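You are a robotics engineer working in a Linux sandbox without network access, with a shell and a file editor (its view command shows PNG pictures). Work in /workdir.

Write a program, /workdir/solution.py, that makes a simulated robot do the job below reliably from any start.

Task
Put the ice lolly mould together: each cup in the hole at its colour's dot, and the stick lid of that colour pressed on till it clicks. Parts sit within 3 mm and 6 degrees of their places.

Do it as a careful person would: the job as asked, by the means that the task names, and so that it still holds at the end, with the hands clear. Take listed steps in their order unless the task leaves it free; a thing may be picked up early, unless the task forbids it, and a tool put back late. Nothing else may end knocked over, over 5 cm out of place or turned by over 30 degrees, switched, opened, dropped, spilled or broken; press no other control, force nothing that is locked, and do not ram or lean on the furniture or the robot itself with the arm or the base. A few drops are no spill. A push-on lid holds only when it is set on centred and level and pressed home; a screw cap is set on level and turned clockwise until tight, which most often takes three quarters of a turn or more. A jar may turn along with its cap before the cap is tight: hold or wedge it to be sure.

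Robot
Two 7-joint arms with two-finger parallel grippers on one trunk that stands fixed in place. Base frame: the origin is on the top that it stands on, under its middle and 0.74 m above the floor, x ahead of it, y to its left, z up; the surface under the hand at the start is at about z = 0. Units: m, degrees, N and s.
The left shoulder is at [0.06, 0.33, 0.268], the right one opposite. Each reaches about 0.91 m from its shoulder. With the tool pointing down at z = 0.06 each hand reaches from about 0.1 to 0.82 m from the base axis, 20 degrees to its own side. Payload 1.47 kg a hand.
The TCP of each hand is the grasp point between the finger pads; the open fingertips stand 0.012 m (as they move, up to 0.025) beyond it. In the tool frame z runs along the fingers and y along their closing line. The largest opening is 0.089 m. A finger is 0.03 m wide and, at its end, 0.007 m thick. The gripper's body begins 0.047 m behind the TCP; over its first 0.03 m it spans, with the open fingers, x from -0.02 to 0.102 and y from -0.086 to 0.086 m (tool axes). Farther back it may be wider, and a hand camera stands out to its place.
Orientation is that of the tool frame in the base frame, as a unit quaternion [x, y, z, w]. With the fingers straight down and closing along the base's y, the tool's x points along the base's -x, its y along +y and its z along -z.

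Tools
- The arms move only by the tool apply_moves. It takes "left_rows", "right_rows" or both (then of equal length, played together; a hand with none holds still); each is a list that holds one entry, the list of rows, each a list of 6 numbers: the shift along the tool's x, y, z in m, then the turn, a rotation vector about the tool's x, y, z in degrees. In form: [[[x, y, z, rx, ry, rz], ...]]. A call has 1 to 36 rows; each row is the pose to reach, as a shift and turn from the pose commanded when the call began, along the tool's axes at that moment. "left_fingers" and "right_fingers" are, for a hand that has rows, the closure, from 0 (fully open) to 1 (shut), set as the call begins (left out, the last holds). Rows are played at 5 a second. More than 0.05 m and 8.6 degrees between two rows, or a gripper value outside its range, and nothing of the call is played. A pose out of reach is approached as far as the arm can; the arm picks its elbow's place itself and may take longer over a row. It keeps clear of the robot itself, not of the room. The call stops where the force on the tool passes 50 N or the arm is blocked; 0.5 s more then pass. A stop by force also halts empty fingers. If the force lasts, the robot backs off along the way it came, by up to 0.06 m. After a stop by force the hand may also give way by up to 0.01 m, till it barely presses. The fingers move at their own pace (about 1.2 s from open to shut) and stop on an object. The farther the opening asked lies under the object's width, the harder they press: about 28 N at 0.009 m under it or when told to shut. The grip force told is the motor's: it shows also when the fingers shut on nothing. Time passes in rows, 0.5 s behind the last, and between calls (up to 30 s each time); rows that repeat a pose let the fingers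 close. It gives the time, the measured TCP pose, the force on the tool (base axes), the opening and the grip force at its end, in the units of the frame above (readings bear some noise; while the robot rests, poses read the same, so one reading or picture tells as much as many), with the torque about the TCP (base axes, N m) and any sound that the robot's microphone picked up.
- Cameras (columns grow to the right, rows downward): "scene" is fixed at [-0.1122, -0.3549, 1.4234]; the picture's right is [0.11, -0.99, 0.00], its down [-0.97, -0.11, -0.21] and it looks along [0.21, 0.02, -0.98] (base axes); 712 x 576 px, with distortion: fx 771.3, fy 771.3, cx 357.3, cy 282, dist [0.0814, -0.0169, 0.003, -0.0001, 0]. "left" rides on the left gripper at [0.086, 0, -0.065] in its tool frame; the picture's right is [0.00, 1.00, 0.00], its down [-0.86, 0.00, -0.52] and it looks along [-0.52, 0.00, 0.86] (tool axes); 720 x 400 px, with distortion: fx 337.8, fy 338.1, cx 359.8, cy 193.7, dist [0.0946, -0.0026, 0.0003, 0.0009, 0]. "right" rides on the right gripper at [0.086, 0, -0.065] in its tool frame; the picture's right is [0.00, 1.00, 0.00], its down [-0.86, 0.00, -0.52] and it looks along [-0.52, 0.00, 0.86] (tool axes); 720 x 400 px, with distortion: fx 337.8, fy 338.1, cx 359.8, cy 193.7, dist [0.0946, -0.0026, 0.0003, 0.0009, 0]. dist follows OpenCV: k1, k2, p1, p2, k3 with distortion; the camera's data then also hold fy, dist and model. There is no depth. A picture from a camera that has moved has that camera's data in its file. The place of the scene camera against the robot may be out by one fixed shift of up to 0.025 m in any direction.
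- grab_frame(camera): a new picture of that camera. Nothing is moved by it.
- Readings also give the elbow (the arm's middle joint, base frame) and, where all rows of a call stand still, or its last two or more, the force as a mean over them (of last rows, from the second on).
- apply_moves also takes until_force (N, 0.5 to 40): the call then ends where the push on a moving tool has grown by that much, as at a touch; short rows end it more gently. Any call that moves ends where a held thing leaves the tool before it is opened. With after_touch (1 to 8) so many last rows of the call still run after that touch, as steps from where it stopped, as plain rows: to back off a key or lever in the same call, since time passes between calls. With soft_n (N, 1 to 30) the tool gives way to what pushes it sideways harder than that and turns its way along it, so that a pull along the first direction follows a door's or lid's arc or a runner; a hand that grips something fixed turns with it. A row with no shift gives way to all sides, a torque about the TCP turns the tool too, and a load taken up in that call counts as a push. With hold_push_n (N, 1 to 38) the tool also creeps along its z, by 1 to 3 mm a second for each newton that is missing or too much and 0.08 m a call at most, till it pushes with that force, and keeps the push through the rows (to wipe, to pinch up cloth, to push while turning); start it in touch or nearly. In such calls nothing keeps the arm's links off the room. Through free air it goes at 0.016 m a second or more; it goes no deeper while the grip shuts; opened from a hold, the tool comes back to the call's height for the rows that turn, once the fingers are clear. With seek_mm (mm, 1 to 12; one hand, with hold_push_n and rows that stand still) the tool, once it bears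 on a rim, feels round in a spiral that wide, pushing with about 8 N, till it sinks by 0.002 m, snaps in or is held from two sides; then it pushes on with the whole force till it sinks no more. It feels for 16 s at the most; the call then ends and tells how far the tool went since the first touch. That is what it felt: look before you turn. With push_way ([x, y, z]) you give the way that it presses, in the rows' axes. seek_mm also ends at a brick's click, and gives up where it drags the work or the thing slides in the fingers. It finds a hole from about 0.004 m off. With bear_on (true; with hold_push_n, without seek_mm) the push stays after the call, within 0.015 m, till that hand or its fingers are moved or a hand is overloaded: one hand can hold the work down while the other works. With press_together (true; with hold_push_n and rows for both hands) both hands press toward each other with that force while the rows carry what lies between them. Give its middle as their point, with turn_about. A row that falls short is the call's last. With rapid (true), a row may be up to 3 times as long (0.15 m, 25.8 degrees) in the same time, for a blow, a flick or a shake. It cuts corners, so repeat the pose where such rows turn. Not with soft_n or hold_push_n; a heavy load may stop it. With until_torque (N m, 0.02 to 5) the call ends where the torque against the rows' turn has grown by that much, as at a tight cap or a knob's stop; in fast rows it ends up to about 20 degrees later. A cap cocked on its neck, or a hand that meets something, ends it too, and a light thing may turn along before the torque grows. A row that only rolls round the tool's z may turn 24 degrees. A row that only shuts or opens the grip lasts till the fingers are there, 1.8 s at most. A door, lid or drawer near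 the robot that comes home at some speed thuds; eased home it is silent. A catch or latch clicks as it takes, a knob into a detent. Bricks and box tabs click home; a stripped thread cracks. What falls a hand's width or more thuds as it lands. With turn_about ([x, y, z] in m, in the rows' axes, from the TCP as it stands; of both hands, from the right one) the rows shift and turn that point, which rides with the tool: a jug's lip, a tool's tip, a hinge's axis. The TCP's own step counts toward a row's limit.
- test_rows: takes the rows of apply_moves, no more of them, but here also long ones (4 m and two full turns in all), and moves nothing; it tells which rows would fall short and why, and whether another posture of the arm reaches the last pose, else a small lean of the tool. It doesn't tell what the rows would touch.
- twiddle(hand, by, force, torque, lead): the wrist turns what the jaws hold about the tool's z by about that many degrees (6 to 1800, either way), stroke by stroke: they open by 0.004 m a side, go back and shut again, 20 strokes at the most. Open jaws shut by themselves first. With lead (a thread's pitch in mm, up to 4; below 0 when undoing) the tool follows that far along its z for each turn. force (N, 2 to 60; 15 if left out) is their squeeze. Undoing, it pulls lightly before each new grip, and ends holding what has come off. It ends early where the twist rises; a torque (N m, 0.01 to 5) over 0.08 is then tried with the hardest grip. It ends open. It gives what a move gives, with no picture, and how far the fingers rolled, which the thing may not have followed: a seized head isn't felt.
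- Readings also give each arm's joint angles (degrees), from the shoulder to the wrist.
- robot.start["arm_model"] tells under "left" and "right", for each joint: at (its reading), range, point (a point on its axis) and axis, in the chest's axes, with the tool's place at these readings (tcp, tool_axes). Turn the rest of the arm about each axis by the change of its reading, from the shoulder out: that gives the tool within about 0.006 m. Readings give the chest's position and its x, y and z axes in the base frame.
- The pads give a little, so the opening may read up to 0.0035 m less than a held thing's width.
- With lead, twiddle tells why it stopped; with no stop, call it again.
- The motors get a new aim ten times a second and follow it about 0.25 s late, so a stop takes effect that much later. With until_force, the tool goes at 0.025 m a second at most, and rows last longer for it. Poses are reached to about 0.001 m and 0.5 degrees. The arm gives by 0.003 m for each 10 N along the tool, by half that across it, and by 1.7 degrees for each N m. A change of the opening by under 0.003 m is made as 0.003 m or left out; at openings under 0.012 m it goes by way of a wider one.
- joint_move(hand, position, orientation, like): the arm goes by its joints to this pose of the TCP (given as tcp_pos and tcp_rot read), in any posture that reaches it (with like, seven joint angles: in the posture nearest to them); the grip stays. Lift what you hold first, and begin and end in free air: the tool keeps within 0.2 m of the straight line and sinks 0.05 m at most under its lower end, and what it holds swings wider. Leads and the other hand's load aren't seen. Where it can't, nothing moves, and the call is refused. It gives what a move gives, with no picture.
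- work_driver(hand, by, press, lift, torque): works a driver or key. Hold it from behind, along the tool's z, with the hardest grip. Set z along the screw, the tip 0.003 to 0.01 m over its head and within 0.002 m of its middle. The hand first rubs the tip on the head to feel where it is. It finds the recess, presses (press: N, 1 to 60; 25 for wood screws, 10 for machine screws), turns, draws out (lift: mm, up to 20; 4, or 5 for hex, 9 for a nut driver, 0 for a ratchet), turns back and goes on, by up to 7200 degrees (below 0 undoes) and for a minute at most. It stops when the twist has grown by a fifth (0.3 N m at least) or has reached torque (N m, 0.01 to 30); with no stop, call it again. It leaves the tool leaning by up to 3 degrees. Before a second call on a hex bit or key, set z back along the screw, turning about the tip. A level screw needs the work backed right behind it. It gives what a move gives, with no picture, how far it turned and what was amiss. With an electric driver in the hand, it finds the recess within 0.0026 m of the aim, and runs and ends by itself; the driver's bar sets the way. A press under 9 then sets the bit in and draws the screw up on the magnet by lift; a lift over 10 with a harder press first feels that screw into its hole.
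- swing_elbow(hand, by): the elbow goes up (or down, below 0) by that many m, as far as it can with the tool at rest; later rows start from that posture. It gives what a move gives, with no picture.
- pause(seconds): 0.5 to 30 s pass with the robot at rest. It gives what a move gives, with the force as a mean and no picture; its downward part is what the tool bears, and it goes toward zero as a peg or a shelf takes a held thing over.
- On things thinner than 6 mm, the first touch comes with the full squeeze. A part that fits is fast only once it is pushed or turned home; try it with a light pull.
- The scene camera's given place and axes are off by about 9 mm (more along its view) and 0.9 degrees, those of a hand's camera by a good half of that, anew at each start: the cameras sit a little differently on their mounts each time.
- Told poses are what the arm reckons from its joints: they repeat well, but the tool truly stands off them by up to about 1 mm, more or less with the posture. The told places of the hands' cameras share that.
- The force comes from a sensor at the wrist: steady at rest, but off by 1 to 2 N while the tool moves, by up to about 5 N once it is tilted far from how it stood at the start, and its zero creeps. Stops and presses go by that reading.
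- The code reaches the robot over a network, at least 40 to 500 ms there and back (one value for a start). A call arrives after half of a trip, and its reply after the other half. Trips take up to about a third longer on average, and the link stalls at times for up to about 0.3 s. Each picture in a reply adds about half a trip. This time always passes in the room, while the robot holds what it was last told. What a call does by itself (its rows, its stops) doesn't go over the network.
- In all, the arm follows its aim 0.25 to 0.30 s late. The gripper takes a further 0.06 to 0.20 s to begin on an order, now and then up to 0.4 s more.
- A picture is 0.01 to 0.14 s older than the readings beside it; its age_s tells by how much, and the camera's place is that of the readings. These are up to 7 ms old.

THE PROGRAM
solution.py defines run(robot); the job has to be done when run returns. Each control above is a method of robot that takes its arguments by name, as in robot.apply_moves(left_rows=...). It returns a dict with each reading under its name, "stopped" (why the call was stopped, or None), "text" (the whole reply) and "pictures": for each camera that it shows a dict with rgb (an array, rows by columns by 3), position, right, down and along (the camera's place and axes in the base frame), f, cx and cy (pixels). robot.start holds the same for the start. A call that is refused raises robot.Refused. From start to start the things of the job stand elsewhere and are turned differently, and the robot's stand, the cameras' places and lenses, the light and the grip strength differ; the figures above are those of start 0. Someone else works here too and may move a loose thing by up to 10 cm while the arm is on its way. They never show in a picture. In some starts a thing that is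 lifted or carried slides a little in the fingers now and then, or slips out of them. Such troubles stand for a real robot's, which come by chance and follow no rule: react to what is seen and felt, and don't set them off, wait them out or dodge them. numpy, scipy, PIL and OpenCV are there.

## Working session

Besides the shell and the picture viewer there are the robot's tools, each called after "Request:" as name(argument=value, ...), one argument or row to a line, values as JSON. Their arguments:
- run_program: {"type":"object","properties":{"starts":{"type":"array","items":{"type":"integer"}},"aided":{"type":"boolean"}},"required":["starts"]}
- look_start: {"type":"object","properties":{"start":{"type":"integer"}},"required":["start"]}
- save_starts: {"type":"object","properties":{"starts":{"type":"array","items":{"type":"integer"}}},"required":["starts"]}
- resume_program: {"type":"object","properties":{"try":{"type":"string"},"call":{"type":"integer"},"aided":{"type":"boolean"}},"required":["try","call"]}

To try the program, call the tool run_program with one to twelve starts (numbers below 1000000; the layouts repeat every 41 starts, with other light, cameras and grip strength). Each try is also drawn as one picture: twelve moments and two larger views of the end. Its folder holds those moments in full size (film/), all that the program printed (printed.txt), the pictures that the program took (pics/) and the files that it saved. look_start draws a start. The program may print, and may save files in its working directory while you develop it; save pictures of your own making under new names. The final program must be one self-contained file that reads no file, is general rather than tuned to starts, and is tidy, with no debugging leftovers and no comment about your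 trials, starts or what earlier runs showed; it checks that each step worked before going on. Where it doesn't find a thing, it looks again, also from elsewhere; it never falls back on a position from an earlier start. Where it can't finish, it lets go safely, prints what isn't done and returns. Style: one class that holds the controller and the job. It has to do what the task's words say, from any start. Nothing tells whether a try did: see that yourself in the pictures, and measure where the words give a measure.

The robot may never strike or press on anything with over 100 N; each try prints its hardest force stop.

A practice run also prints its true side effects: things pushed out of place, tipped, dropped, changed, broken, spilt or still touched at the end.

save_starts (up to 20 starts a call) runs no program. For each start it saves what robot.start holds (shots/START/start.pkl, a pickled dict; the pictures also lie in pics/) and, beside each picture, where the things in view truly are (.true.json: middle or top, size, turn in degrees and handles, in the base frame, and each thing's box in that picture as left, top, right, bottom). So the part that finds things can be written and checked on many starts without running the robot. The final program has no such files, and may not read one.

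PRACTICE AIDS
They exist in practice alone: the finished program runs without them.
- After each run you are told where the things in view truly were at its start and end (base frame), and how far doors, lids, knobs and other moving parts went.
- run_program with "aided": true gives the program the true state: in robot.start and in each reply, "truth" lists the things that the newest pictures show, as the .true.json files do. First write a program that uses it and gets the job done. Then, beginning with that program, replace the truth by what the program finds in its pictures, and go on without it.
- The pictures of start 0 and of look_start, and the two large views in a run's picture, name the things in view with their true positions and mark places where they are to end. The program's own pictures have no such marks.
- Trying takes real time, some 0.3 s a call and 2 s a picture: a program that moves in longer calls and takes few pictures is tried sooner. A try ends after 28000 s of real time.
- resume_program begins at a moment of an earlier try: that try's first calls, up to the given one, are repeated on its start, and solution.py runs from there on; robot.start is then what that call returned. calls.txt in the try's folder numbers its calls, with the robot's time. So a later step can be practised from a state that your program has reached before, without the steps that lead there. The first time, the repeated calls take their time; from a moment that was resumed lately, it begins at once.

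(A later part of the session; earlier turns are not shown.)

```bash
cd /workdir && cat src/c_vision.py
```

```text
# ---------------------------------------------------------------- pictures

def balance(rgb):
    """The picture without its colour cast, which is taken from the grey things in it."""
    image = rgb.astype(np.float32)
    sample = image[::4, ::4].reshape(-1, 3)
    gain = np.ones(3, np.float32)
    for limit in (0.35, 0.2, 0.12):
        tones = sample * gain
        grey = (tones.max(1) > 50) & (sample.max(1) < 240) & (np.ptp(tones, axis=1) < limit * tones.max(1))
        if grey.sum() > 100:
            gain = 1 / np.median(sample[grey] / sample[grey].mean(1, keepdims=True), axis=0)
    return image * gain


def classify(image):
    """For each pixel the index of its colour, WOOD, or -1."""
    hue, purity, value = cv2.split(cv2.cvtColor(cv2.GaussianBlur(image, (0, 0), 0.7), cv2.COLOR_RGB2HSV))
    hue = (hue + 30) % 360 - 30
    chroma = purity * value
    vivid = chroma > np.select([hue < 70, hue < 170], [0.36 * value + 14, 0.14 * value + 8], 0.22 * value + 12)
    labels = np.full(hue.shape, -1, np.int8)
    labels[(hue > 29) & (hue < 44) & (chroma > 0.2 * value + 14)] = WOOD
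    rules = {"red": (hue > -20) & (hue < 12),
             "orange": (hue >= 12) & (hue < 31.5) & (purity > 0.36 + 0.04 * np.clip(hue - 24, 0, 8)),
             "yellow": (hue < 62) & ((hue > 42.5) & (purity > 0.5) | (hue > 33) & (purity > 0.94)),
             "green": (hue > 85) & (hue < 150),
             "blue": (hue > 198) & (hue < 242),
             "purple": (hue > 255) & (hue < 315)}
    for name, rule in rules.items():
        labels[rule & vivid] = COLOURS.index(name)
    # The shaded inside of an orange or yellow cup looks redder than its outside.
    for name, shade in (("orange", "red"), ("yellow", "orange")):
        own = (labels == COLOURS.index(name)).astype(np.uint8)
        outlines = cv2.findContours(own, cv2.RETR_EXTERNAL, cv2.CHAIN_APPROX_SIMPLE)[0]
        filled = cv2.drawContours(own, outlines, -1, 1, -1) > 0
        labels[filled & np.isin(labels, (COLOURS.index(shade), WOOD)) & (purity > 0.85)] = COLOURS.index(name)
    return labels


def project(view, points):
    """The pixels of points in the base frame; far outside the picture for those behind the camera."""
    local = (np.asarray(points) - view.camera[:3, 3]) @ view.camera[:3, :3]
    depth = np.maximum(local[..., 2], 1e-4)
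    x, y = local[..., 0] / depth, local[..., 1] / depth
    k1, k2, p1, p2, k3 = view.dist
    r2 = np.minimum(x * x + y * y, 2.5)
    gain = 1 + r2 * (k1 + r2 * (k2 + r2 * k3))
    pixels = np.stack([x * gain + 2 * p1 * x * y + p2 * (r2 + 2 * x * x),
                       y * gain + 2 * p2 * x * y + p1 * (r2 + 2 * y * y)], axis=-1)
    pixels = np.clip(pixels * view.focal + view.middle, -3000, 3000)
    return np.where(local[..., 2:] > 0.005, pixels, -3000.0)


def rays(view, pixels):
    """Unit directions in the base frame through these pixels."""
    matrix = np.array([[view.focal[0], 0, view.middle[0]], [0, view.focal[1], view.middle[1]], [0, 0, 1]])
    flat = cv2.undistortPoints(np.array(pixels, float).reshape(-1, 1, 2), matrix, view.dist).reshape(-1, 2)
    ways = np.c_[flat, np.ones(len(flat))] @ view.camera[:3, :3].T
    return ways / np.linalg.norm(ways, axis=1, keepdims=True)


def on_plane(view, pixels, height):
    ways = rays(view, pixels)
    return view.camera[:3, 3] + ways * ((height - view.camera[2, 3]) / np.minimum(ways[:, 2:], -1e-3))


def lookup(image, pixels, outside):
    columns, rows = np.rint(pixels[..., 0]).astype(int), np.rint(pixels[..., 1]).astype(int)
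    within = (columns >= 0) & (columns < image.shape[1]) & (rows >= 0) & (rows < image.shape[0])
    values = image[np.where(within, rows, 0), np.where(within, columns, 0)]
    values[~within] = outside
    return values


def interpolate(image, pixels):
    pixels = pixels.astype(np.float32)
    return cv2.remap(image, pixels[..., 0], pixels[..., 1], cv2.INTER_LINEAR, borderMode=cv2.BORDER_REPLICATE)


def outline(view, solids, frame, spacing):
    """Points along the outline of a group of convex solids: in its own frame, as pixels, and their normals."""
    hulls = []
    for corners in solids:
        pixels = project(view, carry(frame, corners))
        order = cv2.convexHull(pixels.astype(np.float32), returnPoints=False).ravel()
        sides = pixels[np.roll(order, -1)] - pixels[order]
        lengths = np.linalg.norm(sides, axis=1) + 1e-9
        hulls.append((corners[order], pixels[order], sides, lengths, sides[:, ::-1] * (1, -1) / lengths[:, None]))
    found = []
    for k, (corners, pixels, sides, lengths, normals) in enumerate(hulls):
        ends = np.cumsum(lengths)
        marks = np.arange(spacing / 2, ends[-1], max(spacing, ends[-1] / 150))
        side = np.searchsorted(ends, marks)
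        share = (1 - (ends[side] - marks) / lengths[side])[:, None]
        at = pixels[side] + share * sides[side]
        free = np.ones(len(at), bool)
        for j, (_, others, _, _, facing) in enumerate(hulls):
            if j != k:
                free &= ((at + 2 * normals[side]) @ facing.T - (others * facing).sum(1)).max(1) > 1.0
        points = corners[side] + share * (np.roll(corners, -1, axis=0)[side] - corners[side])
        found.append(np.c_[points, normals[side]][free])
    found = np.vstack(found)
    return found[:, :3], project(view, carry(frame, found[:, :3])), found[:, 3:]


def edge_offsets(view, colour, pixels, normals, reach):
    """How far along each normal a colour ends, to a fraction of a pixel, and how far to trust that."""
    steps = np.arange(-reach - 3, reach + 3.1, 0.5)
    track = pixels[:, None] + steps[:, None] * normals[:, None]
    labels = lookup(view.labels, track, -2)
    own = labels == colour
    ends = own[:, 5:-7] & own[:, 6:-6] & ~own[:, 7:-5] & ~own[:, 8:-4] & ~own[:, 10:-2]
    distance = np.where(ends, np.abs(steps[6:-6]), np.inf)
    index = distance.argmin(1) + 6
    rows = np.arange(len(pixels))
    window = interpolate(view.image, track)[rows[:, None], index[:, None] + np.arange(-5, 6)].astype(float)
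    window -= 0.7 * window.mean(2, keepdims=True)
    contrast = window[:, 0] - window[:, -1]
    share = ((window - window[:, -1:]) * contrast[:, None]).sum(2) / ((contrast ** 2).sum(1, keepdims=True) + 1e-6)
    offsets = steps[index] - 2.75 + 0.5 * np.clip(share, 0, 1).sum(1)
    beyond = labels[rows, index + 4]
    trust = np.isfinite(distance.min(1)) * np.where((beyond >= 0) & (beyond < WOOD), 0.4, 1.0) * (beyond != -2)
    return offsets, trust * (np.linalg.norm(contrast, axis=1) > 10)


def patches(view, colour, least):
    """The connected patches of a colour, each as its pixels."""
    count, numbers, stats, _ = cv2.connectedComponentsWithStats((view.labels == colour).astype(np.uint8))
    for k in range(1, count):
        left, top, columns, rows, area = stats[k]
        if area >= least:
            yield np.argwhere(numbers[top:top + rows, left:left + columns] == k)[:, ::-1] + (left, top)


def pixel_area(view, pixel, height):
    """The area that one pixel covers on a level plane."""
    corner, across, down = on_plane(view, pixel + np.array([(0, 0), (1, 0), (0, 1)]), height)
    return abs(np.cross(across - corner, down - corner)[2])


def find_dots(view):
    """The colours and pixels of all small round patches that could be the stand's dots."""
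    found = []
    for colour in range(len(COLOURS)):
        for pixels in patches(view, colour, 8):
            (left, top), (right, bottom) = pixels.min(0) - 3, pixels.max(0) + 4
            if min(left, top) < 0 or bottom > view.labels.shape[0] or right > view.labels.shape[1]:
                continue
            area = pixel_area(view, pixels.mean(0), PLATE) / DOT_AREA
            if not 0.25 < area * len(pixels) < 1.8:
                continue
            window = view.image[top:bottom, left:right]
            tint = window - window.mean(2, keepdims=True)
            rim = np.median(np.vstack([tint[0], tint[-1], tint[:, 0], tint[:, -1]]), axis=0)
            own = np.zeros(tint.shape[:2], np.uint8)
            own[pixels[:, 1] - top, pixels[:, 0] - left] = 1
            strength = (tint - rim) @ (tint[own > 0].mean(0) - rim)
            share = np.clip(strength / np.percentile(strength[own > 0], 70) - 0.15, 0, 0.7) / 0.7
            share *= cv2.dilate(own, np.ones((5, 5), np.uint8))
            moments = cv2.moments(share.astype(np.float32))
            if moments["m00"] > 0:
                middle = np.array([moments["m10"], moments["m01"]]) / moments["m00"] + (left, top)
                spread = np.linalg.eigvalsh(np.cov(on_plane(view, pixels, PLATE)[:, :2].T))
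                found.append(Record(colour=colour, pixel=middle, size=area * moments["m00"],
                                    whole=0.72 < area * moments["m00"] < 1.35 and spread[0] > 0.55 * spread[1]))
    return [dot for dot in found if 0.4 < dot.size < 1.7]


def align(model, points):
    """The level pose that lays the model's points on these."""
    a, b = (model - model.mean(0))[:, :2] @ (1, 1j), (points - points.mean(0))[:, :2] @ (1, 1j)
    frame = turn("z", np.degrees(np.angle(np.vdot(a, b))))
    return shift(*(points.mean(0) - carry(frame, model.mean(0)))[:2]) @ frame


def match_stand(view, holes=None):
    """The stand's pose from the pattern of its dots, and the dot at each hole; holes gives each colour's hole."""
    dots = view.dots
    if len(dots) < 2:
        return None, {}
    points = on_plane(view, [dot.pixel for dot in dots], PLATE)
    allowed = np.array([[holes is None or holes[dot.colour] == hole for dot in dots] for hole in range(len(DOTS))])
    best = np.inf, None, {}
    for (i, j), (a, b) in product(combinations(range(len(dots)), 2), permutations(range(len(DOTS)), 2)):
        if allowed[a, i] and allowed[b, j] and dots[i].colour != dots[j].colour and abs(
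                np.linalg.norm(points[i] - points[j]) / np.linalg.norm(DOTS[a] - DOTS[b]) - 1) < 0.07:
            frame = align(DOTS[[a, b]], points[[i, j]])
            gaps = np.where(allowed, np.linalg.norm(carry(frame, DOTS)[:, None] - points, axis=2), np.inf)
            pairs = {hole: k for hole, k in enumerate(gaps.argmin(1)) if gaps[hole, k] < 0.008}
            misfit = np.minimum(gaps.min(1), 0.016).sum()
            if len({dots[k].colour for k in pairs.values()}) == len(pairs) > 1 and misfit < best[0]:
                frame = align(DOTS[list(pairs)], points[list(pairs.values())])
                best = misfit, frame, {hole: dots[k] for hole, k in pairs.items()}
    return best[1:]


def face_scores(views, images, fixture, places, gap):
    """How well a fixture's face stands out at each of these places (x, y, heading), in each view."""
    steps = np.linspace(-0.85, 0.85, 6)
    rim = np.array([point for step, side in product(steps, (-1, 1)) for point in ((step, side, 0), (side, step, 0))])
    pairs = [(point * (*fixture.half, 0) - gap * np.trunc(point), point * (*fixture.half, 0) + gap * np.trunc(point))
             for point in rim] + [((x + side, y, 0), (x, y, 0)) for x, y in fixture.slots for side in (-0.022, 0.022)]
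    points = carry(fixture.face, pairs)
    spin = np.exp(1j * np.radians(places[:, 2]))[:, None, None]
    flat = (points[..., :2] @ (1, 1j)) * spin + (places[:, :2] @ (1, 1j))[:, None, None]
    points = np.stack([flat.real, flat.imag, np.broadcast_to(points[..., 2], flat.shape)], axis=-1)
    scores = []
    for view, image in zip(views, images):
        pixels = project(view, points)
        values = lookup(image, pixels, np.nan)
        fitting = lookup(view.labels, pixels[:, :, 0], -2) == fixture.label
        scores.append(np.nan_to_num(np.clip((values[..., 0] - values[..., 1]) / 0.2, -1, fitting)).mean(1))
    return np.array(scores)


def find_fixture(views, fixture):
    """A fixture's pose, or None if no view shows it."""
    def prepared(blur):
        for view in views:
            image = cv2.GaussianBlur(np.log(view.image + 8) @ np.float32(fixture.mix), (0, 0), blur)
            foreign = (view.labels >= 0) & (view.labels != fixture.label)
            dark = cv2.erode((view.image.max(2) < 0.3 * np.median(view.image)).astype(np.uint8), np.ones((5, 5)))
            yield np.where(foreign | (cv2.dilate(dark, np.ones((11, 11))) > 0), np.nan, image)

    grid = np.array(list(product(np.arange(*fixture.x, 0.014), np.arange(-0.7, 0.7, 0.014))))
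    turns = [np.c_[grid, np.full(len(grid), yaw)] for yaw in range(fixture.yaw[0], fixture.yaw[1] + 1, 6)]
    images = list(prepared(1.5))
    places = np.vstack(turns)
    scores = np.concatenate([face_scores(views, images, fixture, chunk, 0.011).sum(0) for chunk in turns])
    images = list(prepared(0.8))
    offsets = np.array(list(product(range(-3, 4), repeat=3)))
    found = []
    for _ in range(5):
        place = places[scores.argmax()]
        scores[np.linalg.norm((places - place) * (1, 1, 0.002), axis=1) < 0.035] = -np.inf
        for gap in (0.009, 0.005, 0.003):
            close = place + offsets * (0.4 * gap, 0.4 * gap, 150 * gap)
            fine = face_scores(views, images, fixture, close, gap)
            weights = np.exp(20 * (fine.sum(0) - fine.sum(0).max()))
            place = weights @ close / weights.sum()
        found.append((fine.sum(0).max(), fine.max(), level(*place[:2], 0, place[2])))
    _, best, frame = max(found, key=lambda entry: entry[0])
    return frame if best > 0.45 else None


def find_table_edge(view):
    """The y of the table's left edge, where its bluish grey ends, or None."""
    x, y = np.meshgrid(np.arange(0.1, 0.68, 0.004), np.arange(0.3, 1.0, 0.004), indexing="ij")
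    tones = np.log(cv2.GaussianBlur(view.image, (0, 0), 1.5) + 8)
    blueness = lookup(tones[..., 2] - tones[..., 0], project(view, np.stack([x, y, 0 * x], axis=-1)), np.nan)
    steps = np.clip(np.nan_to_num(blueness[:, :-6] - blueness[:, 6:]), -0.2, 0.2)
    profile = np.percentile(cv2.blur(steps, (5, 9)), 40, axis=0)
    return y[0, profile.argmax() + 3] if profile.max() > 0.04 else None


def hidden(view, part, points, solids):
    """Which points of a part a view can't show, for the robot, its other loads or these solids."""
    loads = [load for other, load in view.loads if other is not part]
    return blocked(view.camera[:3, 3], points, np.vstack([view.screens, solids, *loads]))


def evidence(views, part, points, solids):
    """For each point, in how many views it has the part's colour, and in how many nothing is there."""
    hits, misses = np.zeros((2, len(points)))
    for view in views:
        labels = lookup(view.labels, project(view, points), -2)
        shown = np.isin(labels, (part.colour, -1, WOOD))
        if shown.any():
            shown[shown] = ~hidden(view, part, points[shown], solids)
        hits += shown & (labels == part.colour)
        misses += shown & (labels != part.colour)
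    return hits, misses


def find_seeds(views, part, solids, prints):
    """Places where the views agree on something of a part's colour, best first; prints are boxes to leave out."""
    heights = np.arange(0.008, 0.125, 0.006)[:, None]
    lines = []
    for view in views:
        for pixels in patches(view, part.colour, 25):
            middle = pixels[np.linalg.norm(pixels - pixels.mean(0), axis=1).argmin()]
            line = on_plane(view, [middle], heights)
            if (-0.15 < line[4, 0] < 0.72 and abs(line[4, 1]) < 0.95
                    and 1.4e-4 < len(pixels) * pixel_area(view, middle, 0.04) < 0.02
                    and not blocked(view.camera[:3, 3], line[4:5], prints)[0]):
                lines.append(line)
    if not lines:
        return []
    hits, misses = evidence(views, part, np.vstack(lines), solids)
    scores = (hits - misses).reshape(len(lines), -1) - np.abs(heights.T - 0.04)
    seeds = []
    for k in np.argsort(-scores.max(1)):
        seed = lines[k][scores[k].argmax()]
        if scores[k].max() > 0.5 and all(np.linalg.norm((seed - other)[:2]) > 0.04 for other in seeds):
            seeds.append(seed)
    return seeds


def guess_poses(views, part, solids, origin, frames, spans):
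    """Tries these poses, shifted within spans along the origin's axes; gives those that best fill the part's colour."""
    size = 0.004
    offsets = np.array(list(product(*[range(-round(span / size), round(span / size) + 1) for span in spans])))
    cells = np.rint(carry_all(frames, part.shape.filling) / size).astype(int)
    low = cells.min((0, 1)) + offsets.min(0)
    counts = cells.max((0, 1)) + offsets.max(0) + 1 - low
    strides = np.array([counts[1] * counts[2], counts[2], 1])
    numbers = ((cells - low) @ strides).astype(np.int32)[:, None] + (offsets @ strides).astype(np.int32)[:, None]
    grid = np.indices(counts).reshape(3, -1).T + low
    used = np.bincount(numbers.ravel(), minlength=len(grid)) > 0
    hits, misses = evidence(views, part, carry(origin, grid[used] * size), solids)
    values = np.zeros(len(grid), np.float32)
    values[used] = np.maximum((hits - 2 * misses) / (hits + misses + 0.5), -0.7)
    scores = values[numbers].mean(2)
    guesses = []
    for k in np.argsort(-scores.max(1)):
        guess = origin @ shift(*offsets[scores[k].argmax()] * size) @ frames[k]
        if len(guesses) == 6 or scores[k].max() < max(0.55 * scores.max(), 0.04):
            break
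        if all(apart(twin(guess, other), other)[1] > 35 for other in guesses):
            guesses.append(guess)
    return guesses


def trace(view, part, frame, solids, reach, slip):
    """A part's outline, as far as a view that is out by slip shows it, and the edges found within reach of it."""
    middle = carry(frame, part.shape.middle)
    scale = view.focal[0] / np.linalg.norm(middle - view.camera[:3, 3])
    if (np.abs(project(view, middle) - view.middle) > view.middle + 0.07 * scale).any():
        return None
    points, pixels, normals = outline(view, part.shape.solids, frame, 0.002 * scale)
    shown = (np.isin(lookup(view.labels, pixels + slip - 2 * normals, -2), (part.colour, -1, WOOD))
             & (lookup(view.labels, pixels + slip + 3 * normals, -2) != -2))
    if shown.any():
        shown[shown] = ~hidden(view, part, carry(frame, points[shown]), solids)
    if shown.sum() < 12:
        return None
    offsets, trust = edge_offsets(view, part.colour, pixels[shown] + slip, normals[shown], int(reach * scale) + 2)
    return Record(points=points[shown], pixels=pixels[shown], normals=normals[shown], scale=scale, trust=trust,
                  offsets=offsets + normals[shown] @ slip,
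                  close=(trust > 0) & (np.abs(offsets) < 0.8 + 0.0008 * scale))


def fit_part(views, part, frame, solids, spreads, pivot=None, anchor=None):
    """Fits a part's outline to the views, of which the last counts most.

    The pose is expected near the anchor, within spreads (metres and degrees) along and about the pivot's axes.
    Gives the pose, how many points of its outline are in sight, and the share of them that lie on an edge.
    """
    anchor = frame if anchor is None else anchor
    pivot = shift(*carry(frame, part.shape.middle)) if pivot is None else pivot
    spreads = np.r_[spreads[:3], np.radians(spreads[3:])]
    probes = np.array([pivot @ nudge(step) @ inverse(pivot) for step in 1e-4 * np.eye(6)])
    slips = np.zeros((len(views), 3))
    reach = 0.008
    for _ in range(14):
        away = inverse(pivot) @ frame @ inverse(anchor) @ pivot
        matrix = np.diag(spreads ** -2.0)
        vector = -matrix @ np.r_[away[:3, 3], rotation_vector(away[:3, :3])]
        seen = []
        for k, view in enumerate(views):
            edges = trace(view, part, frame, solids, reach + 0.001, slips[k, :2])
            if edges:
                moved = project(view, carry_all(probes, carry(frame, edges.points))) - edges.pixels
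                slope = (moved * edges.normals).sum(2).T / 1e-4
                # Each view may be out by a small shift, and its edges by a common bias.
                extra = np.c_[edges.normals, np.ones(len(slope))]
                play = 0.5 if view is views[-1] else 1.3 + 0.0005 * edges.scale
                noise = 0.3 + 0.0002 * edges.scale
                errors = (edges.offsets - extra @ slips[k]) / (noise + 0.3 * reach * edges.scale)
                weights = 0.3 * edges.trust / (noise * (1 + errors ** 2)) ** 2
                spare = np.linalg.solve(extra.T * weights @ extra + np.diag(np.array([play, play, 0.3]) ** -2.0),
                                        extra.T * weights)
                matrix += slope.T * weights @ (slope - extra @ (spare @ slope))
                vector += slope.T * weights @ (edges.offsets - extra @ (spare @ edges.offsets))
                seen.append((k, edges, slope, spare))
        step = np.linalg.solve(matrix, vector)
        frame = pivot @ nudge(step) @ inverse(pivot) @ frame
        for k, edges, slope, spare in seen:
            slips[k] = spare @ (edges.offsets - slope @ step)
        if np.linalg.norm(step * (1, 1, 1, 0.04, 0.04, 0.03)) < 0.15 * reach:
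            reach /= 2
            if reach < 0.0015:
                break
    close = np.concatenate([[]] + [edges.close for _, edges, _, _ in seen])
    return Record(kind=part.kind, pose=frame, middle=carry(frame, part.shape.middle), views=views,
                  count=len(close), share=close.sum() / (len(close) + 5), doubt=np.sqrt(np.diag(np.linalg.inv(matrix))))


def merit(fit):
    return fit.count * (fit.share - 0.55)


def fit_at(views, part, seed, solids, resting):
    """The best fit of a part near a seed, from poses at rest or else from any pose; None if nothing fits."""
    near = [view for view in views if evidence([view], part, seed[None], solids)[0][0]]
    near = sorted(near, key=lambda view: -np.linalg.norm(view.camera[:3, 3] - seed))[-5:]
    if resting:
        frames = part.shape.resting
        frames = frames[np.abs(carry_all(frames, part.shape.middle[None])[:, 0, 2] - seed[2]) < 0.05]
        guesses = guess_poses(near, part, solids, shift(*seed[:2]), frames, (0.04, 0.04, 0))
    else:
        guesses = guess_poses(near, part, solids, shift(*seed), part.shape.leaning, (0.012, 0.012, 0.012))
    fits = [fit_part(near, part, guess, solids, (0.01, 0.01, 0.004 if resting else 0.01, 12, 12, 20))
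            for guess in guesses]
    return max((fit for fit in fits if merit(fit) > 8 and fit.share > 0.62), key=merit, default=None)


def find_parts(views, parts, solids, prints):
    """The best fit of each of these parts of one colour anywhere in the views, by kind."""
    found = {}
    for resting, seed in product((True, False), find_seeds(views, parts[0], solids, prints)[:7]):
        sure = [fit for fit in found.values() if fit.share > (0.85 if resting else 0.72) and merit(fit) > 20]
        if len(sure) < len(parts) and all(np.linalg.norm(fit.middle - seed) > 0.045 for fit in sure):
            fits = [fit for part in parts if (fit := fit_at(views, part, seed, solids, resting))]
            for fit in sorted(fits, key=merit, reverse=True):
                rivals = [other for other in found.values()
                          if other.kind == fit.kind or np.linalg.norm(other.middle - fit.middle) < 0.03]
                if all(merit(other) < merit(fit) for other in rivals):
                    found = {other.kind: other for other in found.values() if not any(other is r for r in rivals)}
                    found[fit.kind] = fit
    return found
```

```bash
cd /workdir && cat src/d_control.py src/e_sight.py
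```

```text
# ---------------------------------------------------------------- the controller and the job

BACK_WALL = 0.71
TRAVEL_HEIGHT = 0.135   # between steps the fingers and what they hold stay this high, over all loose things
PARKED = {"left": (3, -22, 0, 72, 0, 80, 0), "right": (-65, -22, 0, 95, 0, 90, 0)}
TABLE = np.array(list(product(np.arange(-0.04, 0.63, 0.04), np.arange(-0.8, 0.8, 0.04), [0.03])))
GRIP_PLAY = (0.003, 0.0006, 0.0015, 1.5, 3, 1.5)    # how far a part may sit off its grasp, in the tool's axes
SQUEEZE = 0.009         # how far under a part's width the fingers are told to shut
ORDER = {"cup": ("red", "yellow", "blue", "green", "purple", "orange"),
         "lid": ("blue", "yellow", "red", "orange", "purple", "green")}
JOINT_WEIGHTS = np.array([1, 1, 0.8, 0.8, 0.5, 0.5, 0.3])


class LollyMould:
    def __init__(self, robot):
        self.robot = robot
        self.reading = robot.start
        chest = pose(self.reading["chest position"], np.array(self.reading["chest axes"]).T)
        self.arms = {hand: build_arm(self.reading["arm_model"][hand], chest) for hand in HANDS}
        self.mounts = {hand: pose() for hand in HANDS}
        self.sags = {hand: pose() for hand in HANDS}
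        self.openings_asked = {hand: WIDEST for hand in HANDS}
        self.random = np.random.default_rng(0)
        shapes = build_shapes()
        self.parts = {(kind, colour): Record(
            kind=kind, colour=colour, name=f"{COLOURS[colour]} {kind}", shape=shapes[kind], pose=None, last=None,
            views=[], hand=None, grasp=None, taken=None, grip=None, misses=[], searches=0, failures=0,
            clicked=False, done=False)
            for kind in ("cup", "lid") for colour in range(len(COLOURS))}
        self.stand = None
        self.holes = None
        self.fixtures = {}
        left = self.body("left", self.joints("left"))
        self.left_wall = max(0.48, (left.links[0, :, 1] + left.radii).max() + 0.015, left.hand[0, :, 1].max() + 0.05)
        self.views = []

    # ------------------------------------------------------------ readings

    def tool(self, hand):
        axes = Rotation.from_quat(self.reading[f"{hand}_tcp_rot"]).as_matrix()
        return self.sags[hand] @ pose(self.reading[f"{hand}_tcp_pos"], axes)

    def joints(self, hand):
        return np.array(self.reading[f"{hand}_joint angles"], float)

    def width(self, hand):
        return float(np.clip(self.reading[f"{hand}_width"], 0, WIDEST))

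    def gripping(self, hand):
        return self.width(hand) > self.openings_asked[hand] + 0.001

    def force(self, hand):
        return np.array(self.reading.get(f"{hand}_mean force") or self.reading[f"{hand}_contact_force"], float)

    def load(self, hand):
        return next((part for part in self.parts.values() if part.hand == hand), None)

    def note(self, reply):
        self.reading = reply
        for part in self.parts.values():
            if part.hand:
                part.pose = self.tool(part.hand) @ part.grip
        return not reply["stopped"]

    # ------------------------------------------------------------ what is in the way

    def solids(self, *but):
        """Boxes for the room and for all that stands on the table, but for these parts."""
        found = [MAST, boxes(pose(), [(0.3, 0, -0.1, 1, 2, 0.1, 0), (BACK_WALL + 0.5, 0, 0.5, 0.5, 2, 2, 0),
                                      (0, self.left_wall + 0.5, 0.5, 2, 0.5, 2, 0)])]
        if self.stand is not None:
            found.append(boxes(self.stand, STAND))
        for name, frame in self.fixtures.items():
            found += [boxes(frame @ offset, size) for offset, size in FIXTURES[name].solids]
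        if "leaflet" not in self.fixtures:
            found.append(boxes(shift(0.44) @ LEAFLET_FACE, (0.2, 0, 0, 0.2, 1, 0.15, 0)))
        found += [boxes(part.pose, part.shape.sizes) for part in self.parts.values()
                  if part.pose is not None and not part.hand and not any(part is other for other in but)]
        return np.vstack(found)

    def body(self, hand, postures, width=None):
        """An arm in these postures as balls: its links, and its gripper with what that holds."""
        arm, part = self.arms[hand], self.load(hand)
        links, tools = arm_balls(arm, np.atleast_2d(postures).astype(float))
        balls = padded_hand(self.width(hand) if width is None else width)
        if part:
            balls = np.vstack([balls, np.c_[carry(part.grip, part.shape.skin[::3]),
                                            np.full(len(part.shape.skin[::3]), 0.003)]])
        return Record(links=links, radii=arm.radii, order=arm.links, tools=tools,
                      hand=carry_all(tools, balls[:, :3]), sizes=balls[:, 3])

    def arm_room(self, body, solids, other):
        """The room to spare between an arm's links and the things, its own base and the other arm."""
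        moving, wrist, base = body.order > 1, body.order > 5, body.order < 3
        links, radii = body.links[:, moving], body.radii[moving]
        return np.min([
            clearance(links, radii + 0.012, solids),
            ball_clearance(body.links[:, wrist], body.radii[wrist] + 0.02, body.links[:, base], body.radii[base]),
            ball_clearance(body.hand, body.sizes + 0.012, body.links[:, base], body.radii[base]),
            ball_clearance(links, radii + 0.03, other.links, other.radii),
            ball_clearance(links, radii + 0.02, other.hand, other.sizes),
            ball_clearance(body.hand, body.sizes + 0.02, other.links, other.radii)], axis=0)

    def travel_room(self, hand, postures, solids, other):
        """The room to spare for an arm that travels freely in these postures."""
        body = self.body(hand, postures)
        return np.min([self.arm_room(body, solids, other),
                       clearance(body.hand, body.sizes + 0.012, solids),
                       ball_clearance(body.hand, body.sizes + 0.015, other.hand, other.sizes),
                       (body.hand[..., 2] - body.sizes).min(1) - TRAVEL_HEIGHT + 0.02,
                       wrist_lead(self.arms[hand], postures) - 0.02], axis=0)

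    def strain(self, hand, postures):
        """How awkward each posture is: twisted, stretched, or near the end of a joint's range."""
        arm = self.arms[hand]
        spare = np.minimum(postures - arm.low, arm.high - postures)
        return (0.004 * np.abs(postures[:, 2]) + 0.002 * np.abs(postures[:, 4])
                + 0.03 * np.maximum(15 - spare, 0).sum(1) + 0.03 * np.maximum(40 - postures[:, 3], 0)
                + 0.03 * np.maximum(25 - np.abs(postures[:, 5]), 0)
                + 20 * np.maximum(0.1 - wrist_lead(arm, postures), 0))

    def reach(self, hand, paths):
        """Postures along paths of tool poses (paths, poses, 4, 4), for several elbow places each.

        Gives the index of the path, the postures and their strain, for all that the arm can follow.
        """
        arm = self.arms[hand]
        seeds = seed_postures(arm, paths[:, 0])
        index = np.repeat(np.arange(len(paths)), seeds.shape[1])
        postures = seeds.reshape(-1, 1, 7)
        for k in range(paths.shape[1]):
            found, good = solve_arm(arm, paths[index, k], postures[:, -1])
            if k:
                good &= np.abs(found - postures[:, -1]).max(1) < 45
            index, postures = index[good], np.concatenate([postures, found[:, None]], axis=1)[good]
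        postures = postures[:, 1:]
        return index, postures, self.strain(hand, postures.reshape(-1, 7)).reshape(-1, paths.shape[1]).max(1)

    # ------------------------------------------------------------ moves

    def route(self, hand, goal):
        """Postures that lead to the goal, clear of everything."""
        arm, start = self.arms[hand], self.joints(hand)
        solids, other = self.solids(), self.body(OTHER[hand], self.joints(OTHER[hand]))
        nodes = np.array([start, goal], float)
        ends = np.minimum(self.travel_room(hand, nodes, solids, other) - 0.002, 0)

        def free(a, b):
            track = np.linspace(a, b, int(np.abs((b - a) * JOINT_WEIGHTS).max() / 2.5) + 2)
            allowed = np.min([end * np.clip(2 - np.abs(track - node).max(1) / 15, 0, 1)
                              for end, node in zip(ends, nodes)], axis=0)
            return all((self.travel_room(hand, track[k::4], solids, other) >= allowed[k::4]).all()
                       for k in (2, 0, 1, 3) if k < len(track))

        known = {}
        for spread in (0, 12, 25, 45):
            if spread:
                share = self.random.choice([0, 0.25, 0.5, 0.75, 1], (150, 1))
                extra = start + share * (nodes[1] - start) + self.random.normal(0, spread, (150, 7))
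                extra[:, 1] -= self.random.uniform(0, spread, 150)
                extra = np.clip(extra, arm.low + 3, arm.high - 3)
                nodes = np.vstack([nodes, extra[self.travel_room(hand, extra, solids, other) > 0.008][:40]])
            lengths = np.linalg.norm((nodes[:, None] - nodes) * JOINT_WEIGHTS, axis=2) + 15
            for _ in range(120):
                for edge in known:
                    lengths[edge] = lengths[edge[::-1]] = lengths[edge] if known[edge] else np.inf
                before = dijkstra(lengths, indices=1, return_predecessors=True)[1]
                if before[0] < 0:
                    break
                path = [0]
                while path[-1] != 1:
                    path.append(before[path[-1]])
                for edge in zip(path, path[1:]):
                    if edge not in known:
                        known[edge] = free(nodes[edge[0]], nodes[edge[1]])
                    if not known[edge]:
                        break
                else:
                    return nodes[path]
        raise RuntimeError(f"no free way for the {hand} arm")

    def departure(self, hand, posture):
        """How far the links of an arm are from where they would be in this posture."""
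        links = arm_balls(self.arms[hand], np.array([self.joints(hand), posture], float))[0]
        return np.linalg.norm(links[0] - links[1], axis=1).max()

    def travel(self, hand, goal):
        """Moves an arm by its joints to a posture, in stretches short enough for it to keep to the route."""
        for _ in range(6):
            route = self.route(hand, goal)
            stops = []
            for a, b in zip(route, route[1:]):
                stride = 40 if wrist_lead(self.arms[hand], np.linspace(a, b, 5)).min() > 0.08 else 12
                stops += list(np.linspace(a, b, int(np.abs((b - a) * JOINT_WEIGHTS).max() / stride) + 2)[1:])
            for stop in stops:
                tool = tool_at(self.arms[hand], stop)
                try:
                    arrived = self.note(self.robot.joint_move(
                        hand=hand, position=tool[:3, 3].tolist(), like=stop.tolist(),
                        orientation=Rotation.from_matrix(tool[:3, :3]).as_quat().tolist()))
                except self.robot.Refused as refusal:
                    raise RuntimeError(f"the {hand} arm refused a move: {refusal}") from None
                if not arrived:
                    raise RuntimeError(f"the {hand} arm was stopped: {self.reading['stopped']}")
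                if self.departure(hand, stop) > 0.03:
                    break
            if apart(self.tool(hand), tool_at(self.arms[hand], goal))[0] < 0.008:
                return
        raise RuntimeError(f"the {hand} arm did not get there")

    def slide(self, hand, *tools, step=0.025, guard=None, opening=None):
        """Moves the tool straight through these poses; tells whether it got there without a stop."""
        start = last = self.tool(hand)
        rows = []
        for tool in tools:
            metres, degrees = apart(last, tool)
            count = int(max(metres / step, degrees / 5)) + 1
            for k in range(1, count + 1):
                row = inverse(start) @ between(last, tool, k / count)
                rows.append([*row[:3, 3].tolist(), *np.degrees(rotation_vector(row[:3, :3])).tolist()])
            last = tool
        if len(rows) > 35:
            return self.slide(hand, *tools, step=step * 1.3, guard=guard, opening=opening)
        orders = {f"{hand}_rows": [rows + rows[-1:] if rows else [[0.0] * 6] * 2]}
        if guard:
            orders["until_force"] = guard
        if opening is not None:
            self.openings_asked[hand] = float(np.clip(opening, 0, WIDEST))
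            orders[f"{hand}_fingers"] = 1 - self.openings_asked[hand] / WIDEST
        return self.note(self.robot.apply_moves(**orders))

    def fingers(self, hand, opening):
        self.slide(hand, opening=opening)

    def raised(self, tool, width, part=None, grip=None):
        """The tool pose straight above this one, from which the arm can travel."""
        lowest = carry(tool, hand_balls(width)[:, :3])[:, 2].min()
        if part:
            lowest = min(lowest, carry(tool @ grip, part.shape.corners)[:, 2].min())
        return shift(z=max(TRAVEL_HEIGHT + 0.018 * bool(part) - lowest, 0)) @ tool

    def way_out(self, tool, width, part=None, grip=None):
        """Two tool poses that lead up out of the things on the table, and the room that this way leaves."""
        solids, balls = self.solids(part), hand_balls(width)
        sideways = [(way * np.cos(angle), way * np.sin(angle), 0.002)
                    for way in (0.012, 0.03, 0.055) for angle in np.radians(np.arange(0, 360, 30))]
        offsets = [0.04 * UP, -0.04 * tool[:3, 2]] + sideways if part else [-0.045 * tool[:3, 2], 0.04 * UP]
        if part:
            skin = carry(grip, part.shape.skin)
            # What a part stands in does not hold it back.
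            around = solids[box_distances(carry(tool, skin), solids).min(0) > -0.004]
        best = None
        for offset in offsets:
            first = shift(*offset) @ tool
            way = [first, self.raised(first, width, part, grip)]
            track = np.array([between(a, b, share) for a, b in zip([tool] + way, way)
                              for share in np.linspace(0, 1, 9)])
            rooms = [clearance(carry_all(track, balls[:, :3]), balls[:, 3], solids)]
            if part:
                rooms.append(clearance(carry_all(track, skin), 0.0, around))
            room = min(gaps.min() - min(gaps[0], 0.001) for gaps in rooms)
            if best is None or room > best[1]:
                best = way, room
            if room > -0.0015:
                break
        return best

    def rise(self, hand):
        """Brings a hand up to where it can travel."""
        part, tool = self.load(hand), self.tool(hand)
        held = (part, part.grip) if part else ()
        if self.raised(tool, self.width(hand), *held)[2, 3] > tool[2, 3] + 0.01:
            first, top = self.way_out(tool, self.width(hand), *held)[0]
            self.slide(hand, first, step=0.012)
            self.slide(hand, top)

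    def park(self, hand):
        if self.departure(hand, PARKED[hand]) > 0.05:
< truncated lines 279-299 >
...ocal=np.array([picture["f"], picture.get("fy", picture["f"])]),
                      middle=np.array([picture["cx"], picture["cy"]]) - 0.5, screens=self.screens(hand),
                      dist=np.array(picture.get("dist", np.zeros(5)), float), tool=self.tool(hand))
        view.camera = self.sags[hand] @ view.told @ self.mounts[hand]
        view.loads = [(part, boxes(part.pose, part.shape.sizes)) for part in self.parts.values() if part.hand]
        view.labels = classify(view.image)
        view.dots = find_dots(view)
        self.views = self.views[-39:] + [view]
        for part in self.parts.values():
            if part.pose is None:
                part.views = part.views[-39:] + [view]
        return view

    def viewpoints(self, hand, points, distance, yaws, pitches):
        """Postures from which a hand's camera looks at one of these points from this far, with their costs."""
        aims = list(product(points, yaws, pitches))
        tools = np.array([level(*point, yaw) @ turn("y", 180 + pitch) @ turn("y", -LENS_TILT) @ shift(z=-distance)
                          @ turn("y", LENS_TILT) @ shift(*-LENS) for point, yaw, pitch in aims])
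        index, postures, strains = self.reach(hand, tools[:, None])
        costs = strains + 0.003 * np.linalg.norm((postures[:, 0] - self.joints(hand)) * JOINT_WEIGHTS, axis=1)
        order = np.argsort(costs)
        solids, other = self.solids(), self.body(OTHER[hand], self.joints(OTHER[hand]))
        found = {}
        for _ in range(3):
            firsts = order[np.unique(index[order], return_index=True)[1]]
            if len(firsts):
                free = firsts[self.travel_room(hand, postures[firsts, 0], solids, other) > 0.004]
                found.update({index[k]: k for k in free})
                order = order[~np.isin(order, firsts) & ~np.isin(index[order], list(found))]
        return [Record(posture=postures[k, 0], tool=tools[number], yaw=aims[number][1], pitch=aims[number][2],
                       cost=costs[k]) for number, k in found.items()]

    def in_sight(self, hand, spot, points):
        """Which of the points a camera would show from a viewpoint."""
        camera = spot.tool @ shift(*LENS) @ turn("y", -LENS_TILT)
        x, y, depth = carry(inverse(camera), points).T
        shown = (np.abs(x) < 0.5 * depth) & (np.abs(y) < 0.9 * depth) & (np.hypot(y, depth) < 0.62)
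        if shown.any():
            screens = np.vstack([self.screens(hand, spot.tool, spot.posture), self.solids(*self.parts.values())])
            shown[shown] = ~blocked(camera[:3, 3], points[shown], screens)
        return shown

    def sweep(self, hand, points, worth, distance, least):
        """Takes pictures of the points of the table that are worth most, and lowers their worth."""
        self.park(OTHER[hand])
        self.rise(hand)
        while worth.sum() > least:
            targets = self.random.choice(len(points), min(16, (worth > 0).sum()), False, worth / worth.sum())
            spots = self.viewpoints(hand, np.clip(points[targets], (0.05, -0.7, 0), (0.5, 0.6, 1)), distance,
                                    (-15, 15, 90, 180, -90), (25, 5))
            shown = [self.in_sight(hand, spot, points) for spot in spots]
            gains = [worth[seen].sum() / (1 + 0.5 * spot.cost) for spot, seen in zip(spots, shown)]
            if not spots or max(gains) < least:
                return
            best = int(np.argmax(gains))
            worth[shown[best]] *= 0.15
            self.travel(hand, spots[best].posture)
            yield self.snap(hand)

    # ------------------------------------------------------------ the survey

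    def survey(self):
        """Finds the stand and the fixtures and calibrates the cameras."""
        for hand in HANDS:
            self.slide(hand, shift(z=max(0.36 - self.tool(hand)[2, 3], 0)) @ self.tool(hand), step=0.04)
        for hand, y in (("right", -0.45), ("right", -0.1), ("left", 0.05), ("left", 0.33)):
            self.park(OTHER[hand])
            spots = self.viewpoints(hand, [(0.42, y, 0)], 0.66, (165, 180, 195), (38,))
            if spots:
                self.travel(hand, min(spots, key=lambda spot: spot.cost).posture)
                self.snap(hand)
        self.place_fixtures(["leaflet"], self.views)
        self.left_wall = max(self.left_wall, (find_table_edge(self.views[-1]) or 0) + 0.08)
        for distance in (0.41, 0.3):
            for _ in self.scan(self.table_worth(), distance, 12):
                pass
            frame, dots = max((match_stand(view) for view in self.views), key=lambda match: len(match[1]))
            if len(dots) >= 4:
                self.stand = frame
                break
        else:
            raise RuntimeError("the stand was not found")
        for hand in HANDS[::-1]:
            if not any(self.calibrate(hand, distance) for distance in (0.24, 0.28, 0.21)):
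                raise RuntimeError(f"the {hand} camera could not be calibrated")
        self.place_fixtures(FIXTURES, [view for view in self.views if view.camera[2, 3] > 0.35])

    def table_worth(self):
        return np.where(TABLE[:, 0] < 0.1, 0.3, 1) * (TABLE[:, 1] < self.left_wall - 0.06)

    def scan(self, worth, distance, least):
        """Takes pictures of the table where it is worth it, with each hand on its own side."""
        for hand in HANDS:
            own = TABLE[:, 1] * self.arms[hand].side > -0.1
            left = worth * own
            yield from self.sweep(hand, TABLE, left, distance, least)
            worth[own] = left[own]

    def place_fixtures(self, names, views):
        for name in names:
            frame = find_fixture(views, FIXTURES[name])
            if frame is not None:
                self.fixtures[name] = frame

    def calibrate(self, hand, distance):
        """Looks at the stand's dots from several sides; tells whether that shows how the camera sits on its hand."""
        self.park(OTHER[hand])
        dots = carry(self.stand, DOTS)
        aims = dots.mean(0) + 0.1 * np.array([(0, 0, 0), (1, 0, 0), (-1, 0, 0), (0, 1, 0), (0, -1, 0)])
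        spots = [spot for spot in self.viewpoints(hand, aims, distance, range(-180, 180, 30), (28, 0))
                 if self.in_sight(hand, spot, dots).sum() >= 5]
        traits = np.array([[*carry(inverse(spot.tool), dots.mean(0)) / 0.1, *spot.tool[:3, 0], *spot.tool[:3, 2] * 2]
                           for spot in spots])
        costs, gaps, used = np.array([spot.cost for spot in spots]), np.full(len(spots), 3.0), []
        while len(used) < min(6, len(spots)):
            used.append(int(np.argmax(gaps - 0.5 * costs)))
            gaps = np.minimum(gaps, np.linalg.norm(traits - traits[used[-1]], axis=1))
        for k in sorted(set(used), key=lambda k: spots[k].posture[6]):
            self.travel(hand, spots[k].posture)
            self.snap(hand)
        return self.fit_mount(hand, [view for view in self.views if view.hand == hand])

    def fit_mount(self, hand, views):
        """Fits a camera's place on its hand, the height of that hand and the stand's pose to the dots in the views."""
        sightings = []
        for view in views[::-1]:
            frame, dots = match_stand(view, self.holes)
            if len(dots) >= 4 and not sightings:
                self.stand = frame
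            if len(dots) >= 3 and np.all(np.less(apart(twin(frame, self.stand), self.stand), (0.025, 4))):
                turned = twin(frame, self.stand) is not frame
                sightings += [(view, len(DOTS) - 1 - hole if turned else hole, dot) for hole, dot in dots.items()]
        votes = np.zeros((len(COLOURS), len(DOTS)))
        for _, hole, dot in sightings:
            votes[dot.colour, hole] += 1
        holes = linear_sum_assignment(-votes)[1]
        sightings = [(view, hole, dot) for view, hole, dot in sightings if dot.whole and holes[dot.colour] == hole]
        if len(sightings) < 18 or (votes.max(1) > 0).sum() < len(COLOURS) - 1:
            return False

        def misfit(values):
            cameras = {id(view): Record(**{**vars(view), "camera": view.told @ nudge(values[:6])}) for view in views}
            dots = carry(self.stand @ level(*values[6:]), DOTS)
            return np.concatenate([project(cameras[id(view)], dots[hole]) - dot.pixel for view, hole, dot in sightings]
                                  + [0.25 * values[:9] / (0.006, 0.006, 0.008, 0.01, 0.01, 0.01, 1, 1, 0.0015)])

        fit = least_squares(misfit, np.zeros(10), x_scale=[0.01] * 9 + [1], loss="cauchy", f_scale=0.7)
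        self.fit = fit
        if np.median(np.abs(fit.fun)) > 0.5:
            return False
        self.stand = shift(z=-fit.x[8]) @ self.stand @ level(*fit.x[6:])
        self.holes, self.mounts[hand], self.sags[hand] = holes, nudge(fit.x[:6]), shift(z=-fit.x[8])
        for view in self.views:
            view.camera = self.sags[view.hand] @ view.told @ self.mounts[view.hand]
        return True

    # ------------------------------------------------------------ keeping track of the parts

    def covers(self, *but):
        """Boxes for the things that can hide a part."""
        solids = self.solids(*but)
        return solids[solids[:, 12:15].max(1) < 0.45]

    def lose(self, part, views=()):
        part.last, part.views = part.pose, list(views)
        part.pose, part.hand, part.done = None, None, False

    def seated(self, part):
        seat = twin(self.seat(part), part.pose)
        middles = carry(part.pose, part.shape.middle) - carry(seat, part.shape.middle)
        return (part.kind == "cup" or part.clicked) and np.linalg.norm(middles) < 0.005 and apart(part.pose, seat)[1] < 8

    def missing(self):
        return [part for part in self.parts.values() if part.pose is None and part.searches < 2]

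    def locate(self):
        """Looks for the missing parts in the pictures taken since they went missing."""
        prints = np.vstack([MAST + np.r_[np.zeros(12), 0.008, 0.008, 0.008, 0]] + [
            boxes(frame @ offset, size) for name, frame in self.fixtures.items() if name in ("leaflet", "carton")
            for offset, size in FIXTURES[name].solids])
        for colour in {part.colour for part in self.missing()}:
            parts = [part for part in self.missing() if part.colour == colour]
            views = min((part.views for part in parts), key=len)
            for kind, fit in find_parts(views, parts, self.covers(), prints).items():
                part = self.parts[kind, colour]
                part.pose, part.views = fit.pose, fit.views
                part.done = self.seated(part)

    def search(self):
        """Looks for the missing parts: in the pictures there are, then round where they were, then everywhere."""
        self.locate()
        for distance, radius in ((0.3, 0.17), (0.38, 2), (0.27, 2)):
            if self.missing():
                gaps = [np.ones(len(TABLE)) if part.last is None else
                        np.linalg.norm((TABLE - part.last[:3, 3])[:, :2], axis=1) for part in self.missing()]
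                for _ in self.scan(self.table_worth() * (np.min(gaps, axis=0) < radius), distance, 3):
                    self.locate()
                    if not self.missing():
                        break
        for part in self.missing():
            part.searches += 1

    def track_stand(self, view):
        """Follows the stand by its dots; tells whether the view shows where it is."""
        frame, dots = match_stand(view, self.holes)
        whole = [hole for hole, dot in dots.items() if dot.whole]
        if len(whole) < 2 or np.linalg.norm(view.camera[:3, 3] - frame[:3, 3]) > 0.45:
            return False
        frame = align(DOTS[whole], on_plane(view, [dots[hole].pixel for hole in whole], PLATE))
        if np.any(np.greater(apart(frame, self.stand), (0.005, 3))):
            if len(dots) < 3:
                return False
            for part in self.parts.values():
                if part.done:
                    part.pose, part.views = frame @ inverse(self.stand) @ part.pose, []
        self.stand = frame
        return True

    def track(self, part, view, closely):
        """Checks that a part is still where it was, and if closely, measures it; tells whether the view shows it."""
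        covers = self.covers(part)
        hits, misses = np.sum(evidence([view], part, carry(part.pose, part.shape.filling), covers), axis=1)
        if misses > max(40, 3 * hits):
            self.lose(part, [view])
        elif closely:
            fit = fit_part([view], part, part.pose, covers, (0.004, 0.004, 0.002, 3, 3, 6))
            if fit.count < 30:
                return False
            if fit.share < 0.55:
                self.lose(part, [view])
            else:
                still = np.all(np.less(apart(fit.pose, part.pose), (0.005, 6)))
                part.views = part.views[-3:] + [view] if still else [view]
                part.pose = fit_part(part.views, part, fit.pose, covers, (0.004, 0.004, 0.002, 4, 4, 8)).pose
        return part.pose is not None

    def track_load(self, part, views):
        """Measures how a part sits in the fingers; raises if it isn't there."""
        if not self.gripping(part.hand):
            self.lose(part, views)
            raise RuntimeError(f"the {part.name} has slipped out of the hand")
        tool, covers = self.tool(part.hand), self.covers(part)
        fit = fit_part(views, part, part.pose, covers, GRIP_PLAY, tool, tool @ part.taken)
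        slid = apart(inverse(fit.pose) @ tool, inverse(part.taken))
        if fit.share < 0.75 or np.any(np.greater(slid, (0.003, 4))):
            frames = np.array([turn("y", angle) @ part.taken for angle in range(-90, 91, 10)])
            guesses = [fit.pose] + guess_poses(views, part, covers, tool, frames, (0.028, 0, 0.028))
            fit = max((fit_part(views, part, guess, covers, np.multiply(GRIP_PLAY, 2), tool) for guess in guesses),
                      key=merit)
            if fit.share < 0.55:
                raise RuntimeError(f"the {part.name} can't be made out in the hand")
            part.taken = inverse(tool) @ fit.pose
        part.pose, part.grip = fit.pose, inverse(tool) @ fit.pose

    def look(self, hand, point=None):
        """Takes a picture and brings all it shows up to date, closely what is near the point.

        Gives the view, with the parts near the point that it shows and whether it shows the stand.
        """
        view = self.snap(hand)
        view.shows, view.stand = [], self.track_stand(view)
        if self.load(hand):
            self.track_load(self.load(hand), [view])
        for part in self.parts.values():
            if part.pose is not None and not part.hand:
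                closely = point is not None and np.linalg.norm((carry(part.pose, part.shape.middle) - point)[:2]) < 0.1
                if self.track(part, view, closely and not part.done) and closely:
                    view.shows.append(part.name)
        self.locate()
        return view
```

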